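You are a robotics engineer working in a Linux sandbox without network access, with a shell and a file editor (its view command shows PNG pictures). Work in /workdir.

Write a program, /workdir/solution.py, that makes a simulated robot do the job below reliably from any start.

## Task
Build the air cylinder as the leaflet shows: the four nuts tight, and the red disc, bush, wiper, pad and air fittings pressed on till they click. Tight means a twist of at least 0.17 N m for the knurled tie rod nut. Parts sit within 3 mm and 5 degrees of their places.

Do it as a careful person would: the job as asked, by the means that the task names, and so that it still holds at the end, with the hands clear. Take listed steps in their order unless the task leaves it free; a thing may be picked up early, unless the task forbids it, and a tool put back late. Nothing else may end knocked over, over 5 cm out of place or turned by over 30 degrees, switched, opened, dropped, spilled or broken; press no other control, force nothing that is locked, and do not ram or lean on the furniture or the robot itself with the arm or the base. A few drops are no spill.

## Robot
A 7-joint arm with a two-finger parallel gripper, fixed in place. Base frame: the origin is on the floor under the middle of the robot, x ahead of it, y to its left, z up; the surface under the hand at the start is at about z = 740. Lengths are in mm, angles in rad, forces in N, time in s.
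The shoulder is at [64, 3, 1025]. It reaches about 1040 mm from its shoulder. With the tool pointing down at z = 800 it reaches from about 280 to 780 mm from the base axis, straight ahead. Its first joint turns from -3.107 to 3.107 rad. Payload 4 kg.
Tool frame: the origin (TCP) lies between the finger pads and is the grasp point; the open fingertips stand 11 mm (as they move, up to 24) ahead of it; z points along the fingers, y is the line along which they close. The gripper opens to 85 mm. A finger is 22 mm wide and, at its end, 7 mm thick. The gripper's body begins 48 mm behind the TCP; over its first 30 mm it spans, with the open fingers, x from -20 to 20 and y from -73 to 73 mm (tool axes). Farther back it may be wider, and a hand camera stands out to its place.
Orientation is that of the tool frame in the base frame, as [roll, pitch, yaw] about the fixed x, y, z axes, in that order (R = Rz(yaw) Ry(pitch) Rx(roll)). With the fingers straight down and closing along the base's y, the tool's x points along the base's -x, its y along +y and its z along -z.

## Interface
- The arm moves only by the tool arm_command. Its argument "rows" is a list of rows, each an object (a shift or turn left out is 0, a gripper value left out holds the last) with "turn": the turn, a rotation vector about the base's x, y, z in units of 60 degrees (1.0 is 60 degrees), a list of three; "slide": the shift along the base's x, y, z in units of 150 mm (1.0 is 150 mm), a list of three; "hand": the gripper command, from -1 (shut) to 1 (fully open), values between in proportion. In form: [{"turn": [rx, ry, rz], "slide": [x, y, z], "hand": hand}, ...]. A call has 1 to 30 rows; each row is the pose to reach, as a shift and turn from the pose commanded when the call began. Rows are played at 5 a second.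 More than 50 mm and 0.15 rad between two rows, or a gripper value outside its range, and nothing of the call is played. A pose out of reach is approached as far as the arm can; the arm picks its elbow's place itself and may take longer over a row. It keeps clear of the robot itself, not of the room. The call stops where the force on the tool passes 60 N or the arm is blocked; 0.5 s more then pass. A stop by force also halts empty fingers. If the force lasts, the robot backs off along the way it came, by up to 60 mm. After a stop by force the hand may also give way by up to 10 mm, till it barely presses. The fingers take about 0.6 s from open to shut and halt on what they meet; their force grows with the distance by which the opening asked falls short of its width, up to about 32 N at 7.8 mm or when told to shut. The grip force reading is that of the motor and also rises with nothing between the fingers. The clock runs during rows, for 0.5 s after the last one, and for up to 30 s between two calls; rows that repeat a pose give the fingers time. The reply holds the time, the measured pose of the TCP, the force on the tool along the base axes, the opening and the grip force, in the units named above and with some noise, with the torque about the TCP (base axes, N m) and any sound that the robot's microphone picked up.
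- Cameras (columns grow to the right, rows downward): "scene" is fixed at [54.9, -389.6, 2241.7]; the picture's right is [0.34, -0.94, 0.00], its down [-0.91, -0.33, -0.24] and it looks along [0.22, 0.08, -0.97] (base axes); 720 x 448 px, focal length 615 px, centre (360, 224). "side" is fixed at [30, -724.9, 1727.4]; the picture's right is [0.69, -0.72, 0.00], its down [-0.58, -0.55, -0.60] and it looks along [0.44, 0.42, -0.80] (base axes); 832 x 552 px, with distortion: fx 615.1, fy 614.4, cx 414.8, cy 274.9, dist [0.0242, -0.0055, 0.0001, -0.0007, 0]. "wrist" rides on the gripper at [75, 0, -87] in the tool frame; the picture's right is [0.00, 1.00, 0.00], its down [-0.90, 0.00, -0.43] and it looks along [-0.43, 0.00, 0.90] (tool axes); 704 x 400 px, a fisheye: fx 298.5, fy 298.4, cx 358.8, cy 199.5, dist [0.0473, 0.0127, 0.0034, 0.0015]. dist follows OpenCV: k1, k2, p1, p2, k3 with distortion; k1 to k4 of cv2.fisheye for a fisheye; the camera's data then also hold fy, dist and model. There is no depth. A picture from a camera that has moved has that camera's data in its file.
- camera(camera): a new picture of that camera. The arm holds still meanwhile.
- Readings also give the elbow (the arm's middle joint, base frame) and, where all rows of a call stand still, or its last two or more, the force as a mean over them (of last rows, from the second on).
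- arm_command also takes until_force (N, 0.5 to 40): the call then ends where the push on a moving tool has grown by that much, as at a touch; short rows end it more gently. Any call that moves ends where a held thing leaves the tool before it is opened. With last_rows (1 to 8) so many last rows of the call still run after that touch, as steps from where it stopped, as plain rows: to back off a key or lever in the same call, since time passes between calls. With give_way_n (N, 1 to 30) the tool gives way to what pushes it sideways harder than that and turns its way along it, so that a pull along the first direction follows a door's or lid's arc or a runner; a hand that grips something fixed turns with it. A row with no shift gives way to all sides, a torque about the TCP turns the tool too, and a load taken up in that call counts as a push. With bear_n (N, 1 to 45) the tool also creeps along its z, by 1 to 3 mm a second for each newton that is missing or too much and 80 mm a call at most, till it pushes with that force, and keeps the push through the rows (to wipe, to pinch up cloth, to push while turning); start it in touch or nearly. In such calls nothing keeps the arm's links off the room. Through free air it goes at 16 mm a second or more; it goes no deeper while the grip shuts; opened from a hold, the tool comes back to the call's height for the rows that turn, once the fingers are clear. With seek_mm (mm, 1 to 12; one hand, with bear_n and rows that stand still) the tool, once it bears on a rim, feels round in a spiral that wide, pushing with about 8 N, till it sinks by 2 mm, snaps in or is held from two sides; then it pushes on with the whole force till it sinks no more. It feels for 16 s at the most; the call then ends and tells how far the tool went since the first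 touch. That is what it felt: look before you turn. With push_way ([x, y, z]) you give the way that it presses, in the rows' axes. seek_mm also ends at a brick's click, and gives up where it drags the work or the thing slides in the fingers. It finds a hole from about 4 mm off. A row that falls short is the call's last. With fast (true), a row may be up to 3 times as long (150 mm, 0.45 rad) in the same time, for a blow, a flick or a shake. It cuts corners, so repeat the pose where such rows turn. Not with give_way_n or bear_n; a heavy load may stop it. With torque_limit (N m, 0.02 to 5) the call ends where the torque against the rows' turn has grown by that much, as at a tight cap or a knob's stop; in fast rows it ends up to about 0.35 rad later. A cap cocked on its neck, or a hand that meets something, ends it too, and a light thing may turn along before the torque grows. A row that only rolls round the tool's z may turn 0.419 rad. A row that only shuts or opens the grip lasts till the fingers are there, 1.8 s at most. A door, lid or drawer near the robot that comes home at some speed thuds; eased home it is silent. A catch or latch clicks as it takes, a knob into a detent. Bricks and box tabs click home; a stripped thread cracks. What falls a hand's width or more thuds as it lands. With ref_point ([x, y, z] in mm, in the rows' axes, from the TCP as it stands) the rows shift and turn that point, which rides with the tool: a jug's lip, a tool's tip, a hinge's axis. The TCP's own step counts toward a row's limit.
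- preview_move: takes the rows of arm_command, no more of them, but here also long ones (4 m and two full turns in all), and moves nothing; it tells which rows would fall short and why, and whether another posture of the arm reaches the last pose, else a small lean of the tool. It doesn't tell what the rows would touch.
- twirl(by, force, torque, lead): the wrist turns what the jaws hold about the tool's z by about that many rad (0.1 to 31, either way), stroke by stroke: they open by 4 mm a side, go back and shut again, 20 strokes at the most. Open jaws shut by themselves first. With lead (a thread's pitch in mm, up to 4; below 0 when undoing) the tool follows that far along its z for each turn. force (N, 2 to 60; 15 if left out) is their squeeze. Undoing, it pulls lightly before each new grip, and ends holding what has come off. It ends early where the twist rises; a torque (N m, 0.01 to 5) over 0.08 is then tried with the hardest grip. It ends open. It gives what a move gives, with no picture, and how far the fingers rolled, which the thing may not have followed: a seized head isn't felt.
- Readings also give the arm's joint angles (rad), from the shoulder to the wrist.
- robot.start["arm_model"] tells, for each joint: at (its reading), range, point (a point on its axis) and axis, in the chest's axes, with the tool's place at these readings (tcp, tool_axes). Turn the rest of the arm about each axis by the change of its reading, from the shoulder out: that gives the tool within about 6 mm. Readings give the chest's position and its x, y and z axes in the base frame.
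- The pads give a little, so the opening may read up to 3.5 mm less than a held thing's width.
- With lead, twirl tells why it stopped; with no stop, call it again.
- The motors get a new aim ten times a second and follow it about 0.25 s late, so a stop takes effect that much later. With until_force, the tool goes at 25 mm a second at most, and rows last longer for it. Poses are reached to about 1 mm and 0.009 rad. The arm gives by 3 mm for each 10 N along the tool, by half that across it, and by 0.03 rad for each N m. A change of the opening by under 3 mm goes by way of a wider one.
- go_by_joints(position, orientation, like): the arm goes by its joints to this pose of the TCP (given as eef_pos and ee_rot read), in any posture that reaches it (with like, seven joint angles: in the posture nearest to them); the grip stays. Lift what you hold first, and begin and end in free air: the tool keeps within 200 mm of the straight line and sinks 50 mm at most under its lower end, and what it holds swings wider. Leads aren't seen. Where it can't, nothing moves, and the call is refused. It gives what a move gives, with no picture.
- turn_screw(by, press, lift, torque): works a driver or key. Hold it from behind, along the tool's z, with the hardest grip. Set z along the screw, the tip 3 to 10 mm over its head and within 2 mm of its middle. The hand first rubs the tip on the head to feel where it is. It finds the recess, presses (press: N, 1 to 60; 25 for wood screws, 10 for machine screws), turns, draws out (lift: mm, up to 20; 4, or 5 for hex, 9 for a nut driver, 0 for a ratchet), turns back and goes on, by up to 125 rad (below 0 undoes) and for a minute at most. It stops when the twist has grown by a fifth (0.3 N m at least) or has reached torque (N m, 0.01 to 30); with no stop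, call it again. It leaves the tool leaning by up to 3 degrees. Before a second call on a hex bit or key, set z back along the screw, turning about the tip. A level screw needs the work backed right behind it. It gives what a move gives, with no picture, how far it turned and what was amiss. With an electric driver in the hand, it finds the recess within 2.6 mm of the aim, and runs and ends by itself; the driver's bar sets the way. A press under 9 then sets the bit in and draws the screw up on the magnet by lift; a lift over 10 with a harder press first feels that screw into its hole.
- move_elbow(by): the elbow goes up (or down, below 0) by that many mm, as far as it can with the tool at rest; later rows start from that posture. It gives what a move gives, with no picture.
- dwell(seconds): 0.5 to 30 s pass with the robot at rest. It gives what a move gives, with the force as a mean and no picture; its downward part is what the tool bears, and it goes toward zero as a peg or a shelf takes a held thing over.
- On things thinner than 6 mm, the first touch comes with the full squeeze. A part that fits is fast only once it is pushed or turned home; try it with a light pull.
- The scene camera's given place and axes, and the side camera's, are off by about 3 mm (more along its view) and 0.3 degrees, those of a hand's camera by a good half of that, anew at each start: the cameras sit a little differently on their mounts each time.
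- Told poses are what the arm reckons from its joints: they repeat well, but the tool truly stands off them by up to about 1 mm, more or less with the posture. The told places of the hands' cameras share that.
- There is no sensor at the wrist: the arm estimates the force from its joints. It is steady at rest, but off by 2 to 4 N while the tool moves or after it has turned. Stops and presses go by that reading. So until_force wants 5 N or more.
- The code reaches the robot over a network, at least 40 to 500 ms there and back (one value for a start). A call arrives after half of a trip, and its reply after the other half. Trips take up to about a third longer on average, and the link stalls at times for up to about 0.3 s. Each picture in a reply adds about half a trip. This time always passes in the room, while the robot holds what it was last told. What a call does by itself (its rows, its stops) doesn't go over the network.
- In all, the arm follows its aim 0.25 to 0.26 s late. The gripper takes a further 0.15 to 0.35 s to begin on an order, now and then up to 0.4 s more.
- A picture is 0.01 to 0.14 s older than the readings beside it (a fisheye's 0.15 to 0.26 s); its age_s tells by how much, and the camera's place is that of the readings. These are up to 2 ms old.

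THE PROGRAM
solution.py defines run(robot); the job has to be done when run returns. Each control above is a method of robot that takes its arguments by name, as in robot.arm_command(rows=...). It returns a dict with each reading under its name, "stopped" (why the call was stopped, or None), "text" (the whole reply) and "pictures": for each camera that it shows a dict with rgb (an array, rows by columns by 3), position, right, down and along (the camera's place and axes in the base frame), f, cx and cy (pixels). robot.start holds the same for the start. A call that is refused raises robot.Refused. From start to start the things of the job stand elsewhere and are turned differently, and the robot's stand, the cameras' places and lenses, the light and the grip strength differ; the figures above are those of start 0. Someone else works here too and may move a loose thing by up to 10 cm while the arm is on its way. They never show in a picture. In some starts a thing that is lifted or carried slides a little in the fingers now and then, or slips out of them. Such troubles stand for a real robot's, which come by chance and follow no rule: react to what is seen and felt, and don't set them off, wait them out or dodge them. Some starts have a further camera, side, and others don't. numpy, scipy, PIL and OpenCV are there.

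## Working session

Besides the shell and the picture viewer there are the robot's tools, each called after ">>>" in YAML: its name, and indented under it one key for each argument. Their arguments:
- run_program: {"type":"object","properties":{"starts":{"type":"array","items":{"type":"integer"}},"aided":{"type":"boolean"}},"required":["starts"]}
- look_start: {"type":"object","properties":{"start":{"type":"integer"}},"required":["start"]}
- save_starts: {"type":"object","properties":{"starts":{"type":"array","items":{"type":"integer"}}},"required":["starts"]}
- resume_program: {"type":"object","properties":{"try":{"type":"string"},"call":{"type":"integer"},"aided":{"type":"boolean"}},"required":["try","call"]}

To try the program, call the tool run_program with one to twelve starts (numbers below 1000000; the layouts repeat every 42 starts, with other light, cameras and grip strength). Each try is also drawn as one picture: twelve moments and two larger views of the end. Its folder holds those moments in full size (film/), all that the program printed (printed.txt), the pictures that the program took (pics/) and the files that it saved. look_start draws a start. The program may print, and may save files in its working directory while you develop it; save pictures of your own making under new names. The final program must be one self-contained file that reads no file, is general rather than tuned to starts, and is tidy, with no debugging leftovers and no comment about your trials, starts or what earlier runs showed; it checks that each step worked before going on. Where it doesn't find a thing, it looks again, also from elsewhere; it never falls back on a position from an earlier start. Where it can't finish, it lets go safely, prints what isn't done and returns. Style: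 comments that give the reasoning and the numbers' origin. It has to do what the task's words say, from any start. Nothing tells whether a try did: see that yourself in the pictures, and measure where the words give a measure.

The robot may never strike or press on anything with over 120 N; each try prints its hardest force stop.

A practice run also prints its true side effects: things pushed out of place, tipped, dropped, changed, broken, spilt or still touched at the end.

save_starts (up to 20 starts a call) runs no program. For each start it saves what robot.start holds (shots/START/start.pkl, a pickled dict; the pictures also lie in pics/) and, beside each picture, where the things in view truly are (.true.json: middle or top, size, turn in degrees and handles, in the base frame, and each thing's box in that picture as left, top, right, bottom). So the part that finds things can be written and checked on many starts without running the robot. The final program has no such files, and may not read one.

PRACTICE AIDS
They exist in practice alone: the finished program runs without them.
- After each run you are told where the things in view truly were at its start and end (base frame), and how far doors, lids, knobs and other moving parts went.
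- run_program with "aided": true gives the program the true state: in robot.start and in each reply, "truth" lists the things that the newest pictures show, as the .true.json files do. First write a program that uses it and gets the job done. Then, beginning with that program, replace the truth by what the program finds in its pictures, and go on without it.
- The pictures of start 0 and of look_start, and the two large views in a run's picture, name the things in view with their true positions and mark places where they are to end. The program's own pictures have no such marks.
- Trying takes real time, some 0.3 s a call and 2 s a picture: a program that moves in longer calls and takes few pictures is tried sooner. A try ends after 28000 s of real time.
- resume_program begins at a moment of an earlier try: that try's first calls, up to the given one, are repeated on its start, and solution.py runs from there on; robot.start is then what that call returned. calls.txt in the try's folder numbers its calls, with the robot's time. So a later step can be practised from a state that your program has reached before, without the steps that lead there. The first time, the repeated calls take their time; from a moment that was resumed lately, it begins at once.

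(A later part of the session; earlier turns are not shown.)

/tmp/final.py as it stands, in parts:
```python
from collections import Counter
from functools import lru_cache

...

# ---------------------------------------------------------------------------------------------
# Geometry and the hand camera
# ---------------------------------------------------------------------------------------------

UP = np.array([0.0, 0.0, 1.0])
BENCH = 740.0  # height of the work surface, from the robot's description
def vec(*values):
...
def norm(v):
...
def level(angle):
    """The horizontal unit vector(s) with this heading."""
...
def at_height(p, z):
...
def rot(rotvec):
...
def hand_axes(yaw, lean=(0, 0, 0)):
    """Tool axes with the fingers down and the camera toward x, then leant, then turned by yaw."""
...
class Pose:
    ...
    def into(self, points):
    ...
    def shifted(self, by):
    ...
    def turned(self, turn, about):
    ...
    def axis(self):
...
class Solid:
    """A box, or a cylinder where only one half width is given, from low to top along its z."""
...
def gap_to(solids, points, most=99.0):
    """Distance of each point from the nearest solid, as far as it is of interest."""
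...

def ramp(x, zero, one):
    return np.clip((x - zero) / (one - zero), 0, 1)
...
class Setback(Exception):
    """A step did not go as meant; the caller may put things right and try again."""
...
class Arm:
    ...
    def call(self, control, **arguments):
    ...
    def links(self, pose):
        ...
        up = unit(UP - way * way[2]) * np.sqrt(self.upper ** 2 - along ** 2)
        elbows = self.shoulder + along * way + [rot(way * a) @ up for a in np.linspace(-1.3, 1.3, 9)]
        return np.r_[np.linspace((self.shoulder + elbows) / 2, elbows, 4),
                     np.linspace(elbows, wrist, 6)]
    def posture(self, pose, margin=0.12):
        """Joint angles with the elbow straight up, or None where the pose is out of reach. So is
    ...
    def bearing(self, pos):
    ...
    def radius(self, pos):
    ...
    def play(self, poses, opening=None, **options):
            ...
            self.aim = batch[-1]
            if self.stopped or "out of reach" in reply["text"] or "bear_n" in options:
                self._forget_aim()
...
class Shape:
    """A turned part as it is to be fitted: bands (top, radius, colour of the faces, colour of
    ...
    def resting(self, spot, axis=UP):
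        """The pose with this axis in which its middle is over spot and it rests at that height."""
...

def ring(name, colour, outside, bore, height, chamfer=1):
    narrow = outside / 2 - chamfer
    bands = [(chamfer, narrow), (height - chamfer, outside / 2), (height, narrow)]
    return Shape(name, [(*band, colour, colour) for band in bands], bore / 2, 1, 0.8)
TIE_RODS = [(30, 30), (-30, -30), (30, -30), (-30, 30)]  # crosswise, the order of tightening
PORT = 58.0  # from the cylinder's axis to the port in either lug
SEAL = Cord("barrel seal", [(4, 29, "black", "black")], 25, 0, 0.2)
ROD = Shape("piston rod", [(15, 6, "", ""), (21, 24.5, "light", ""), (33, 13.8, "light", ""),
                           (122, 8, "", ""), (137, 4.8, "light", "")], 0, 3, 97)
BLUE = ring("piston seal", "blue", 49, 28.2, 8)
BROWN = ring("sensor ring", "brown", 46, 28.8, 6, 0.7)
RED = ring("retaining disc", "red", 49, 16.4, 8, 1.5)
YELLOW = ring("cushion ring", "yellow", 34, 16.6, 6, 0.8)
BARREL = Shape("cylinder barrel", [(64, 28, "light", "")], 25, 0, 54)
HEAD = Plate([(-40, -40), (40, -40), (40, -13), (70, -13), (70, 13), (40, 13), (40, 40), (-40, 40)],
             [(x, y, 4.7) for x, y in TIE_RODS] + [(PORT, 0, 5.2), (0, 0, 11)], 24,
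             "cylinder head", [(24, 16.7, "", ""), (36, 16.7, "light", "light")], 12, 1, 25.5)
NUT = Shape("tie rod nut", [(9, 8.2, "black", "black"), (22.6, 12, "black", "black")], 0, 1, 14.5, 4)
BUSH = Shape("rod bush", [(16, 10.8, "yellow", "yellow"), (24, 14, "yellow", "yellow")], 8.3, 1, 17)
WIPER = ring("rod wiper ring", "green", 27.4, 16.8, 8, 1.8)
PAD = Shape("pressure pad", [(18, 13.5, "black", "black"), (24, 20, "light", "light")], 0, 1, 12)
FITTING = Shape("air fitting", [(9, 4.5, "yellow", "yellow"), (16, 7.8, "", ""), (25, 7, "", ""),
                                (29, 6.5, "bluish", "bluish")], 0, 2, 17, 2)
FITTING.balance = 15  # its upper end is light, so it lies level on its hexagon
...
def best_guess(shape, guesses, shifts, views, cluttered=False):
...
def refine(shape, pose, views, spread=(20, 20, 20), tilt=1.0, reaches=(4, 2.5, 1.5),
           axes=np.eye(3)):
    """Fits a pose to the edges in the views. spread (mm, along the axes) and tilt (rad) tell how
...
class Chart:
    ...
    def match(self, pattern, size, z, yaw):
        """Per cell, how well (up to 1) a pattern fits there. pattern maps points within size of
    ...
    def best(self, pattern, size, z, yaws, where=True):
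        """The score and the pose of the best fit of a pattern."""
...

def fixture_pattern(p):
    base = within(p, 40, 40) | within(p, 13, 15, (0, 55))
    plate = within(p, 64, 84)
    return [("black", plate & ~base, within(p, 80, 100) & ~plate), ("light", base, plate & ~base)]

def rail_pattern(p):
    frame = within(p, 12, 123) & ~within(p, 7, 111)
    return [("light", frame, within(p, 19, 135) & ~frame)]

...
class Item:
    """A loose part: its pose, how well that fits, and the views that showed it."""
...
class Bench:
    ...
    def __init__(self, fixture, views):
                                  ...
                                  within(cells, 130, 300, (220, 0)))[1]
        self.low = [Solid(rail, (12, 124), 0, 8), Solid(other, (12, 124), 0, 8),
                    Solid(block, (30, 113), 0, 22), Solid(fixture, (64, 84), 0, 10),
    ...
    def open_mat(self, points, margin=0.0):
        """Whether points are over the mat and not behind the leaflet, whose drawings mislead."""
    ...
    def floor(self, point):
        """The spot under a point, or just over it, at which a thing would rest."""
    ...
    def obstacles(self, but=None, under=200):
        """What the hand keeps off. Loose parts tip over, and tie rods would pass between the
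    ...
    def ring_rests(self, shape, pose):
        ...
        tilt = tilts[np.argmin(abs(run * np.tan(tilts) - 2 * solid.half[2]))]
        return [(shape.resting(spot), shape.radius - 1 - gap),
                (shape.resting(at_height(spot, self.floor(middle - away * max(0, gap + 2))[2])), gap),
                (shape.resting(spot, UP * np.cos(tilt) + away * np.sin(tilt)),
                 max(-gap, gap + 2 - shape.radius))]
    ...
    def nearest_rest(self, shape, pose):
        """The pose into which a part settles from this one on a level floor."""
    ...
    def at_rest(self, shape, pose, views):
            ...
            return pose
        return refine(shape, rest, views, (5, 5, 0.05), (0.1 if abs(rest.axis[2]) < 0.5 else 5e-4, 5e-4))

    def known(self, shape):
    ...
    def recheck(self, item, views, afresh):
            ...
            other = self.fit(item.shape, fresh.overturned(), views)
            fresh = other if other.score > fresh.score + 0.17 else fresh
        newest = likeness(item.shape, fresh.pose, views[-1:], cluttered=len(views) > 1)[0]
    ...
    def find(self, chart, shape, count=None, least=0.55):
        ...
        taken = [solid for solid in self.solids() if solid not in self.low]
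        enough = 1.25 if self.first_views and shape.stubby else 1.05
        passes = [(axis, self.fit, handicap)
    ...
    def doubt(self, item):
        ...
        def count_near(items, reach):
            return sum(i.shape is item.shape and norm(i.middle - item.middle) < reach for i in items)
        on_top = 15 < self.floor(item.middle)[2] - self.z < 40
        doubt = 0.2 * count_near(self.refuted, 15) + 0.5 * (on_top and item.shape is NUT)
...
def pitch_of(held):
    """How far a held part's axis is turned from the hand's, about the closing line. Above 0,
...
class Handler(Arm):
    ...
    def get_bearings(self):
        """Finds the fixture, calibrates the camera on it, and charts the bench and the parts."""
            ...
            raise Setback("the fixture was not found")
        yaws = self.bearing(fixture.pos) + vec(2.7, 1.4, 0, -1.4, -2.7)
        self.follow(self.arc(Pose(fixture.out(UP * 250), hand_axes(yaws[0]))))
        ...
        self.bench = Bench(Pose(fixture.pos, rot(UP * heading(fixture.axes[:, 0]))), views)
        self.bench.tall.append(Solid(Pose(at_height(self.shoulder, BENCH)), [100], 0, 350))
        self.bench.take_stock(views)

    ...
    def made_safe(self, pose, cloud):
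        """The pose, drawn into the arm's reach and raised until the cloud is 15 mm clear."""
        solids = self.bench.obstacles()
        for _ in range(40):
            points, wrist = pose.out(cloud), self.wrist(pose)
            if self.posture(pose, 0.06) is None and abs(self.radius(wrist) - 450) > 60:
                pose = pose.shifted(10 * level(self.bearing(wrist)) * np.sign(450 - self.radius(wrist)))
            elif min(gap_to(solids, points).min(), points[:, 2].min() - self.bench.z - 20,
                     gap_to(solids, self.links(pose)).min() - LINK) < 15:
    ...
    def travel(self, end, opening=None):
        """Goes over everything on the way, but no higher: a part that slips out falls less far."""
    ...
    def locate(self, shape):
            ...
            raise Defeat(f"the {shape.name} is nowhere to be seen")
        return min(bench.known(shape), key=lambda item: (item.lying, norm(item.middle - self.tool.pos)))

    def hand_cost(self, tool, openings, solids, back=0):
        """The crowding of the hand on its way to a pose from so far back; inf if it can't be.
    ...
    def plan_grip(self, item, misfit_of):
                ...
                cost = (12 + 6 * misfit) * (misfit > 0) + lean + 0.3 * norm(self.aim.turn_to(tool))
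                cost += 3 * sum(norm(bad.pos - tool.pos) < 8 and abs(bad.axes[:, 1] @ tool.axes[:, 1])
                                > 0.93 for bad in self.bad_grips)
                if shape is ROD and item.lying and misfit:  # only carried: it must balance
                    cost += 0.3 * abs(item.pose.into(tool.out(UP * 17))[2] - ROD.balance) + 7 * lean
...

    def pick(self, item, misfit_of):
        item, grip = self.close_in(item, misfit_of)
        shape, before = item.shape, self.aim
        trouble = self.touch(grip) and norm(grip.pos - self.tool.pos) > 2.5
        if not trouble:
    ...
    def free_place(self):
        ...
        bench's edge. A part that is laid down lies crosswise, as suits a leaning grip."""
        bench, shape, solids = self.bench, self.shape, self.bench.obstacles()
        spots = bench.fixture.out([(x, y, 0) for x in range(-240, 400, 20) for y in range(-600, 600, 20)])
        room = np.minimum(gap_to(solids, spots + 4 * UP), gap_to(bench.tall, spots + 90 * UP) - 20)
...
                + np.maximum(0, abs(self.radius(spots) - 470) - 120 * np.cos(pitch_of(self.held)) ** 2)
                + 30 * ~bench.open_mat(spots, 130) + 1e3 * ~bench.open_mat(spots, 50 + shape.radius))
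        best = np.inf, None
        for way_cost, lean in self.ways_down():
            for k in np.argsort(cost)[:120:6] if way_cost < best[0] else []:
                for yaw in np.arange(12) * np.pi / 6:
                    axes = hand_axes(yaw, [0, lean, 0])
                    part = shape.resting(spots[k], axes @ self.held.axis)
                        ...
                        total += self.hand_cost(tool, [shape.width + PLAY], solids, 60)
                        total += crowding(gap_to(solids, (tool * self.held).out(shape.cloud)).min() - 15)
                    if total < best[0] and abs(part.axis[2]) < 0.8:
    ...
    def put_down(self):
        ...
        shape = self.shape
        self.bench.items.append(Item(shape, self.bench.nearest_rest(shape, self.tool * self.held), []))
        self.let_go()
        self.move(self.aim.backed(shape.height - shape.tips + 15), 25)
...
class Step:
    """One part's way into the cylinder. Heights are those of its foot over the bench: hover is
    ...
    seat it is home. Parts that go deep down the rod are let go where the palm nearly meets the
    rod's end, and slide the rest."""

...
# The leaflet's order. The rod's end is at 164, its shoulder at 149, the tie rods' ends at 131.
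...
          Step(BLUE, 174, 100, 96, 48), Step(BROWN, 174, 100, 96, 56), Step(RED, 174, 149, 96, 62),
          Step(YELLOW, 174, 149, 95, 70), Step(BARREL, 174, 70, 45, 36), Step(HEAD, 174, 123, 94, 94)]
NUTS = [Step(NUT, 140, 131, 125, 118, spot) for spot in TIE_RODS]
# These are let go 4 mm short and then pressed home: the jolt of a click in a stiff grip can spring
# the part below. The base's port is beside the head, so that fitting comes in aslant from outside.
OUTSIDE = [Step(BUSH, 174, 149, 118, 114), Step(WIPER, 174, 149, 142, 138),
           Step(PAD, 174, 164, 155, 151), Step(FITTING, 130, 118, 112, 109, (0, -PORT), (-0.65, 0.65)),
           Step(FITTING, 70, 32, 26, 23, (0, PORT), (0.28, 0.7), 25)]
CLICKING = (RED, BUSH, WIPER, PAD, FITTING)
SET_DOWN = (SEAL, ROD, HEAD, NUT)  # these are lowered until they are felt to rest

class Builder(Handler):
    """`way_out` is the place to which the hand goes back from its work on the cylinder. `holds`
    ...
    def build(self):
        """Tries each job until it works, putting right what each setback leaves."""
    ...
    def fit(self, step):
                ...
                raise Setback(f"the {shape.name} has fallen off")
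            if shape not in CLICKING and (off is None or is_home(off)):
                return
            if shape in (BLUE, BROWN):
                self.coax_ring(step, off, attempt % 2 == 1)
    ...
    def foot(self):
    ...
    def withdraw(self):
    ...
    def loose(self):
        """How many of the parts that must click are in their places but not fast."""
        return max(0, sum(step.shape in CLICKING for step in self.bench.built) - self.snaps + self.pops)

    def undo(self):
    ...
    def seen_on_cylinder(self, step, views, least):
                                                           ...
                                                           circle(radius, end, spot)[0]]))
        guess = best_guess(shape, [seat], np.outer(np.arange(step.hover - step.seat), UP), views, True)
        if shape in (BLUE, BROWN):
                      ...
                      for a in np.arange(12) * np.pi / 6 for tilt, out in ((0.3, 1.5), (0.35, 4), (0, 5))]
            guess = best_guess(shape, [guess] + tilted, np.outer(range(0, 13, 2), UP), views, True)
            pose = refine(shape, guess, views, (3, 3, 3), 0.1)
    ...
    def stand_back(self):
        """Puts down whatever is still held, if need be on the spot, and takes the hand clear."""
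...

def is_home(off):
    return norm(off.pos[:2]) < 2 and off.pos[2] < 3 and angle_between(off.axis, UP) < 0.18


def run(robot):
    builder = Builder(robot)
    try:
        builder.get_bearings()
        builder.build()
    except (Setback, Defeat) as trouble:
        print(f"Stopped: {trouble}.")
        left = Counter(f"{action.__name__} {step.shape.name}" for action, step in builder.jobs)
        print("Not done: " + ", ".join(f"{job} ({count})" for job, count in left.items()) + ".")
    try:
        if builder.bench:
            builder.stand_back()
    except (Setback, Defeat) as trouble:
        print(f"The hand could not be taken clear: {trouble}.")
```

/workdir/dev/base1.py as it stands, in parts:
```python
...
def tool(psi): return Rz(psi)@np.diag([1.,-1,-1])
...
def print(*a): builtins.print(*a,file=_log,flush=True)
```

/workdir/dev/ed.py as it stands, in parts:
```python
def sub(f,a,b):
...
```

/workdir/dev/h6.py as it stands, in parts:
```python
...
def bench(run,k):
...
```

```bash
cd /workdir/dev; grep -h '  seen' ../runs/0{38,39,40,43}*/log.txt | python -c "
import sys,re,collections
R=collections.defaultdict(list)
for l in sys.stdin:
    m=re.match(r'  seen (\D+) (\d) .* s ([\d.]+)',l); R[m[1],m[2]].append(float(m[3]))
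for k in sorted(R): print(k,len(R[k]),sorted(R[k])[:6])"; ./lc 043_start11 'JOB 2' 'JOB 3' | grep 'seen\|TRUTH' | tail -10
```

```text
('air fitting', '1') 1 [0.0]
('air fitting', '2') 1 [0.0]
('barrel seal', '1') 4 [0.54, 0.54, 0.65, 0.67]
('cushion ring', '1') 35 [0.77, 0.79, 0.79, 0.8, 0.8, 0.8]
('cylinder barrel', '1') 35 [0.69, 0.69, 0.72, 0.72, 0.73, 0.74]
('cylinder barrel', '2') 1 [0.77]
('piston seal', '1') 62 [0.0, 0.73, 0.74, 0.77, 0.77, 0.79]
('piston seal', '2') 27 [0.02, 0.78, 0.78, 0.82, 0.83, 0.83]
('sensor ring', '1') 36 [0.42, 0.53, 0.54, 0.56, 0.57, 0.57]
('sensor ring', '2') 7 [0.47, 0.51, 0.54, 0.59, 0.63, 0.64]
('tie rod nut', '1') 139 [0.58, 0.59, 0.6, 0.61, 0.61, 0.62]
 TRUTH [474.0, -76.0, 752.0] fix [-120.1 332.4] foot 0.0 tilt 0 yaw 17.0
 TRUTH [325.0, -396.0, 926.0] fix [0.4 0.6] foot 174.0 tilt 0 yaw -13.0
 TRUTH [275.0, -454.0, 765.0] fix [ 5.9 -75.8] foot 10.0 tilt 0 yaw 137.0
 TRUTH [275.0, -454.0, 765.0] fix [ 5.9 -75.8] foot 10.0 tilt 0 yaw 137.0
 TRUTH [275.0, -454.0, 765.0] fix [ 5.9 -75.8] foot 10.0 tilt 0 yaw 137.0
 TRUTH [283.0, -437.0, 884.0] fix [ -0.4 -58.1] foot 129.0 tilt 0 yaw -30.0
 TRUTH [284.0, -436.0, 864.0] fix [ -0.4 -56.7] foot 109.0 tilt 0 yaw -31.0
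 TRUTH [284.0, -436.0, 864.0] fix [ -0.4 -56.7] foot 109.0 tilt 0 yaw -31.0
 TRUTH [284.0, -436.0, 864.0] fix [ -0.4 -56.7] foot 109.0 tilt 0 yaw -31.0
 TRUTH [284.0, -436.0, 864.0] fix [ -0.4 -56.7] foot 109.0 tilt 0 yaw -31.0
```

```bash
cd /workdir/dev; python - <<'E'
from ed import *
sub(G,"from collections import Counter\n",'''"""Builds the air cylinder in the leaflet's order, by the hand camera, touch and hearing.

The arm surveys the bench, calibrates its camera on the fixture's screws, and finds each part by
fitting the part's outline to the pictures. A part is looked at again just before it is gripped,
measured in the fingers, and lowered with a force limit. It counts as fitted only once it was heard
to click, felt to rest at its seat, or seen there. One that is moved or slips out is sought again.

Lengths are in mm, angles in rad, forces in N. The measures of the parts, the fixture and the
bench's fittings were triangulated from close pictures; where they stand is found anew each time.
Scores of fits run from 0 to 1. Costs only rank choices against each other.
"""

from collections import Counter
''')
sub(G,"# Geometry and the hand camera\n","# Geometry, and the shape of the hand\n")
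sub(V,"def ramp(x, zero, one):","""# ---------------------------------------------------------------------------------------------
# The hand camera, and the colours in its pictures
# ---------------------------------------------------------------------------------------------

def ramp(x, zero, one):""")
sub(A,"""        elbows = self.shoulder + along * way + [rot(way * a) @ up for a in np.linspace(-1.3, 1.3, 9)]
""","""        swings = [rot(way * a) @ up for a in np.linspace(-1.3, 1.3, 9)]
        elbows = self.shoulder + along * way + swings
""")
sub(A,''' in reply["text"] or "bear_n" in options:''',''' in reply["text"]:''')
sub(S,'''NUT = Shape("tie rod nut", [(9, 8.2, "black", "black"), (22.6, 12, "black", "black")], 0, 1, 14.5, 4)''',
'''NUT = Shape("tie rod nut", [(9, 8.2, "black", "black"), (22.6, 12, "black", "black")], 0, 1, 14.5,
            count=4)''')
sub(S,'''"bluish")], 0, 2, 17, 2)''','''"bluish")], 0, 2, 17, count=2)''')
sub(S,'''def ring(name, colour, outside, bore, height, chamfer=1):
''','''def ring(name, colour, outside, bore, height, chamfer=1):
    """A ring by its diameters. It is gripped with the fingertips just clear of its foot."""
''')
sub(C,'''def fixture_pattern(p):
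''','''def fixture_pattern(p):
    """The cylinder's bright base, with its lug, on the fixture's black plate."""
''')
sub(C,'''def rail_pattern(p):
''','''def rail_pattern(p):
    """A bright, open frame on which rings may lie."""
''')
sub(B,'''        self.low = [Solid(rail''','''        # The rails and the block; then the fixture's plate, its clamps, the base and its lug.
        self.low = [Solid(rail''')
sub(B,'''        return [(shape.resting(spot), shape.radius - 1 - gap),
                (shape.resting(at_height(spot, self.floor(middle - away * max(0, gap + 2))[2])), gap),
''','''        top = self.floor(middle - away * max(0, gap + 2))[2]
        return [(shape.resting(spot), shape.radius - 1 - gap),
                (shape.resting(at_height(spot, top)), gap),
''')
sub(B,'''        return refine(shape, rest, views, (5, 5, 0.05), (0.1 if abs(rest.axis[2]) < 0.5 else 5e-4, 5e-4))
''','''        swivel = 0.1 if abs(rest.axis[2]) < 0.5 else 5e-4  # only a lying part's axis can vary
        return refine(shape, rest, views, (5, 5, 0.05), (swivel, 5e-4))
''')
sub(B,'''            return sum(i.shape is item.shape and norm(i.middle - item.middle) < reach for i in items)
''','''            return sum(norm(other.middle - item.middle) < reach
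                       for other in items if other.shape is item.shape)
''')
sub(B,'''        enough = 1.25 if''','''        # Merit is the fit's score and half the chart's, 1.5 at best. A small part that has fallen
        # may pass for upright on its head, so more is asked of it.
        enough = 1.25 if''')
sub(B,'''fresh = other if other.score > fresh.score + 0.17 else fresh''','''fresh = other if other.score > fresh.score + 0.17 else fresh  # less may be shadow''')
sub(H,'''        """The pose, drawn into the arm's reach and raised until the cloud is 15 mm clear."""
''','''        """The pose, drawn into the arm's reach and raised until the cloud is 15 mm clear. The
        wrist is freest 450 mm from the shoulder, in the middle of its range."""
''')
sub(H,'''            if self.posture(pose, 0.06) is None and abs(self.radius(wrist) - 450) > 60:
                pose = pose.shifted(10 * level(self.bearing(wrist)) * np.sign(450 - self.radius(wrist)))
''','''            short = 450 - self.radius(wrist)
            if self.posture(pose, 0.06) is None and abs(short) > 60:
                pose = pose.shifted(10 * level(self.bearing(wrist)) * np.sign(short))
''')
sub(H,'''        return min(bench.known(shape), key=lambda item: (item.lying, norm(item.middle - self.tool.pos)))
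''','''        return min(bench.known(shape),
                   key=lambda item: (item.lying, norm(item.middle - self.tool.pos)))
''')
sub(H,'''                cost += 3 * sum(norm(bad.pos - tool.pos) < 8 and abs(bad.axes[:, 1] @ tool.axes[:, 1])
                                > 0.93 for bad in self.bad_grips)
''','''                cost += 3 * sum(abs(bad.axes[:, 1] @ tool.axes[:, 1]) > 0.93
                                for bad in self.bad_grips if norm(bad.pos - tool.pos) < 8)
''')
between(H,'''        bench, shape, solids = self.bench, self.shape, self.bench.obstacles()
        spots''','''        best = np.inf, None
        for way_cost''','''        bench, shape, solids = self.bench, self.shape, self.bench.obstacles()
        spots = bench.fixture.out([(x, y, 0) for x in range(-240, 400, 20)
                                   for y in range(-600, 600, 20)])
        room = np.minimum(gap_to(solids, spots + 4 * UP), gap_to(bench.tall, spots + 90 * UP) - 20)
        easy = 120 * np.cos(pitch_of(self.held)) ** 2  # a leaning hand has a narrower reach
        cost = (np.maximum(0, shape.radius + 50 - room) + 0.08 * norm(spots - self.tool.pos)
                + np.maximum(0, abs(self.radius(spots) - 470) - easy)
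                + 30 * ~bench.open_mat(spots, 130)
                + 1e3 * ~bench.open_mat(spots, 50 + shape.radius))
        load = self.held.out(shape.cloud)
''')
sub(H,"gap_to(solids, (tool * self.held).out(shape.cloud)).min() - 15)","gap_to(solids, tool.out(load)).min() - 15)")
sub(H,'''        self.bench.items.append(Item(shape, self.bench.nearest_rest(shape, self.tool * self.held), []))
''','''        rest = self.bench.nearest_rest(shape, self.tool * self.held)
        self.bench.items.append(Item(shape, rest, []))
''')
sub(H,'''        yaws = self.bearing(fixture.pos) + vec(2.7''','''        # Seen from all sides, the camera's own offset can be told from the fixture's.
        yaws = self.bearing(fixture.pos) + vec(2.7''')
sub(H,'''        self.bench.tall.append(Solid(Pose(at_height(self.shoulder, BENCH)), [100], 0, 350))
''','''        stand = Solid(Pose(at_height(self.shoulder, BENCH)), [100], 0, 350)  # the robot's own
        self.bench.tall.append(stand)
''')
sub(H,'''    def pick(self, item, misfit_of):
''','''    def pick(self, item, misfit_of):
        """Grips and lifts a part. The opening tells whether it is in the fingers; the pads give
        by up to 3.5 mm."""
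''')
between(U,"INSIDE = [Step","NUTS = [",'''INSIDE = [Step(SEAL, 140, 42, 38, 32), Step(ROD, 128, 42, 27, 27, pitches=(-1.2, 1.2)),
          Step(BLUE, 174, 100, 96, 48), Step(BROWN, 174, 100, 96, 56),
          Step(RED, 174, 149, 96, 62), Step(YELLOW, 174, 149, 95, 70),
          Step(BARREL, 174, 70, 45, 36), Step(HEAD, 174, 123, 94, 94)]
''')
between(U,"OUTSIDE = [Step","CLICKING = ",'''OUTSIDE = [Step(BUSH, 174, 149, 118, 114), Step(WIPER, 174, 149, 142, 138),
           Step(PAD, 174, 164, 155, 151),
           Step(FITTING, 130, 118, 112, 109, (0, -PORT), pitches=(-0.65, 0.65)),
           Step(FITTING, 70, 32, 26, 23, (0, PORT), pitches=(0.28, 0.7), swerve=25)]
''')
sub(U,'''    rod's end, and slide the rest."""''','''    rod's end, and slide the rest. Within pitches, the hand has room to lean while fitting it."""''')
sub(U,'''        return max(0, sum(step.shape in CLICKING for step in self.bench.built) - self.snaps + self.pops)
''','''        fast = self.snaps - self.pops
        return max(0, sum(step.shape in CLICKING for step in self.bench.built) - fast)
''')
between(U,"        guess = best_guess(shape, [seat], np.outer","            guess = best_guess(shape, [guess] + tilted",'''        heights = np.outer(np.arange(step.hover - step.seat), UP)
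        guess = best_guess(shape, [seat], heights, views, True)
        if shape in (BLUE, BROWN):  # their bores are wider than the rod, so they can lie askew
            tilted = [seat.turned(level(a + np.pi / 2) * tilt, seat.pos).shifted(level(a) * out)
                      for a in np.arange(12) * np.pi / 6
                      for tilt, out in ((0.3, 1.5), (0.35, 4), (0, 5))]
''')
sub(U,'''            if shape not in CLICKING and (off is None or is_home(off)):
                return
''','''            if shape not in CLICKING and off is None:
                raise Setback(f"the {shape.name} can't be seen on the cylinder")
            if shape not in CLICKING and is_home(off):
                return
''')
sub(U,'''def is_home(off):
''','''def is_home(off):
    """Fits are good to 1 mm and 0.1 rad; a part that has caught on something is off by far more."""
''')
between(U,"def run(robot):",None,'''def run(robot):
    builder = Builder(robot)
    try:
        builder.get_bearings()
        builder.build()
    except Exception as trouble:  # whatever it is, the hand must still let go safely
        print(f"Stopped: {trouble}.")
        left = Counter(f"{action.__name__} {step.shape.name}" for action, step in builder.jobs)
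        print("Not done: " + ", ".join(f"{job} ({count})" for job, count in left.items()) + ".")
    try:
        if builder.bench:
            builder.stand_back()
    except (Setback, Defeat) as trouble:
        print(f"The hand could not be taken clear: {trouble}.")
''')
E
./fin /tmp/final.py; cat > x10.py <<'E'

# dev: how far do the nuts still turn in the second round, and in an extra third one at the end?
def _yaws(self,tag):
    self.travel(Pose(self.bench.fixture.out(UP*260),self.aim.axes))
    r=self.call('camera',camera='wrist')
    T=sorted((tuple(np.sign(self.bench.fixture.into(np.array(t['centre']))[:2])),t['yaw']) for t in r.get('truth') or [] if 'nut' in t['name'])
    D=dict(T); log('YAWS',tag,[D.get(tuple(np.sign(s))) for s in TIE_RODS])
_re=Builder.retighten; _sb=Builder.stand_back
def retighten(self,step):
    if step is NUTS[0]: _yaws(self,'tightened')
    _re(self,step)
    if step is NUTS[3]: _yaws(self,'retightened')
Builder.retighten=retighten
def _sb2(self):
    if not self.jobs:
        self.withdraw(); self.travel(Pose(self.bench.fixture.out(UP*260),hand_axes(self.bearing(self.bench.fixture.pos))),40); _yaws(self,'end')
    _sb(self)
Builder.stand_back=_sb2
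_fit=Builder.fit
def fit(self,step):
    if step is OUTSIDE[0] and not hasattr(self,'third'):
        self.third=1
        for s in NUTS: _re(self,s)
        _yaws(self,'third')
    _fit(self,step)
Builder.fit=fit
E
./mk x10.py
```

```text
2196 lines 111614 bytes
```

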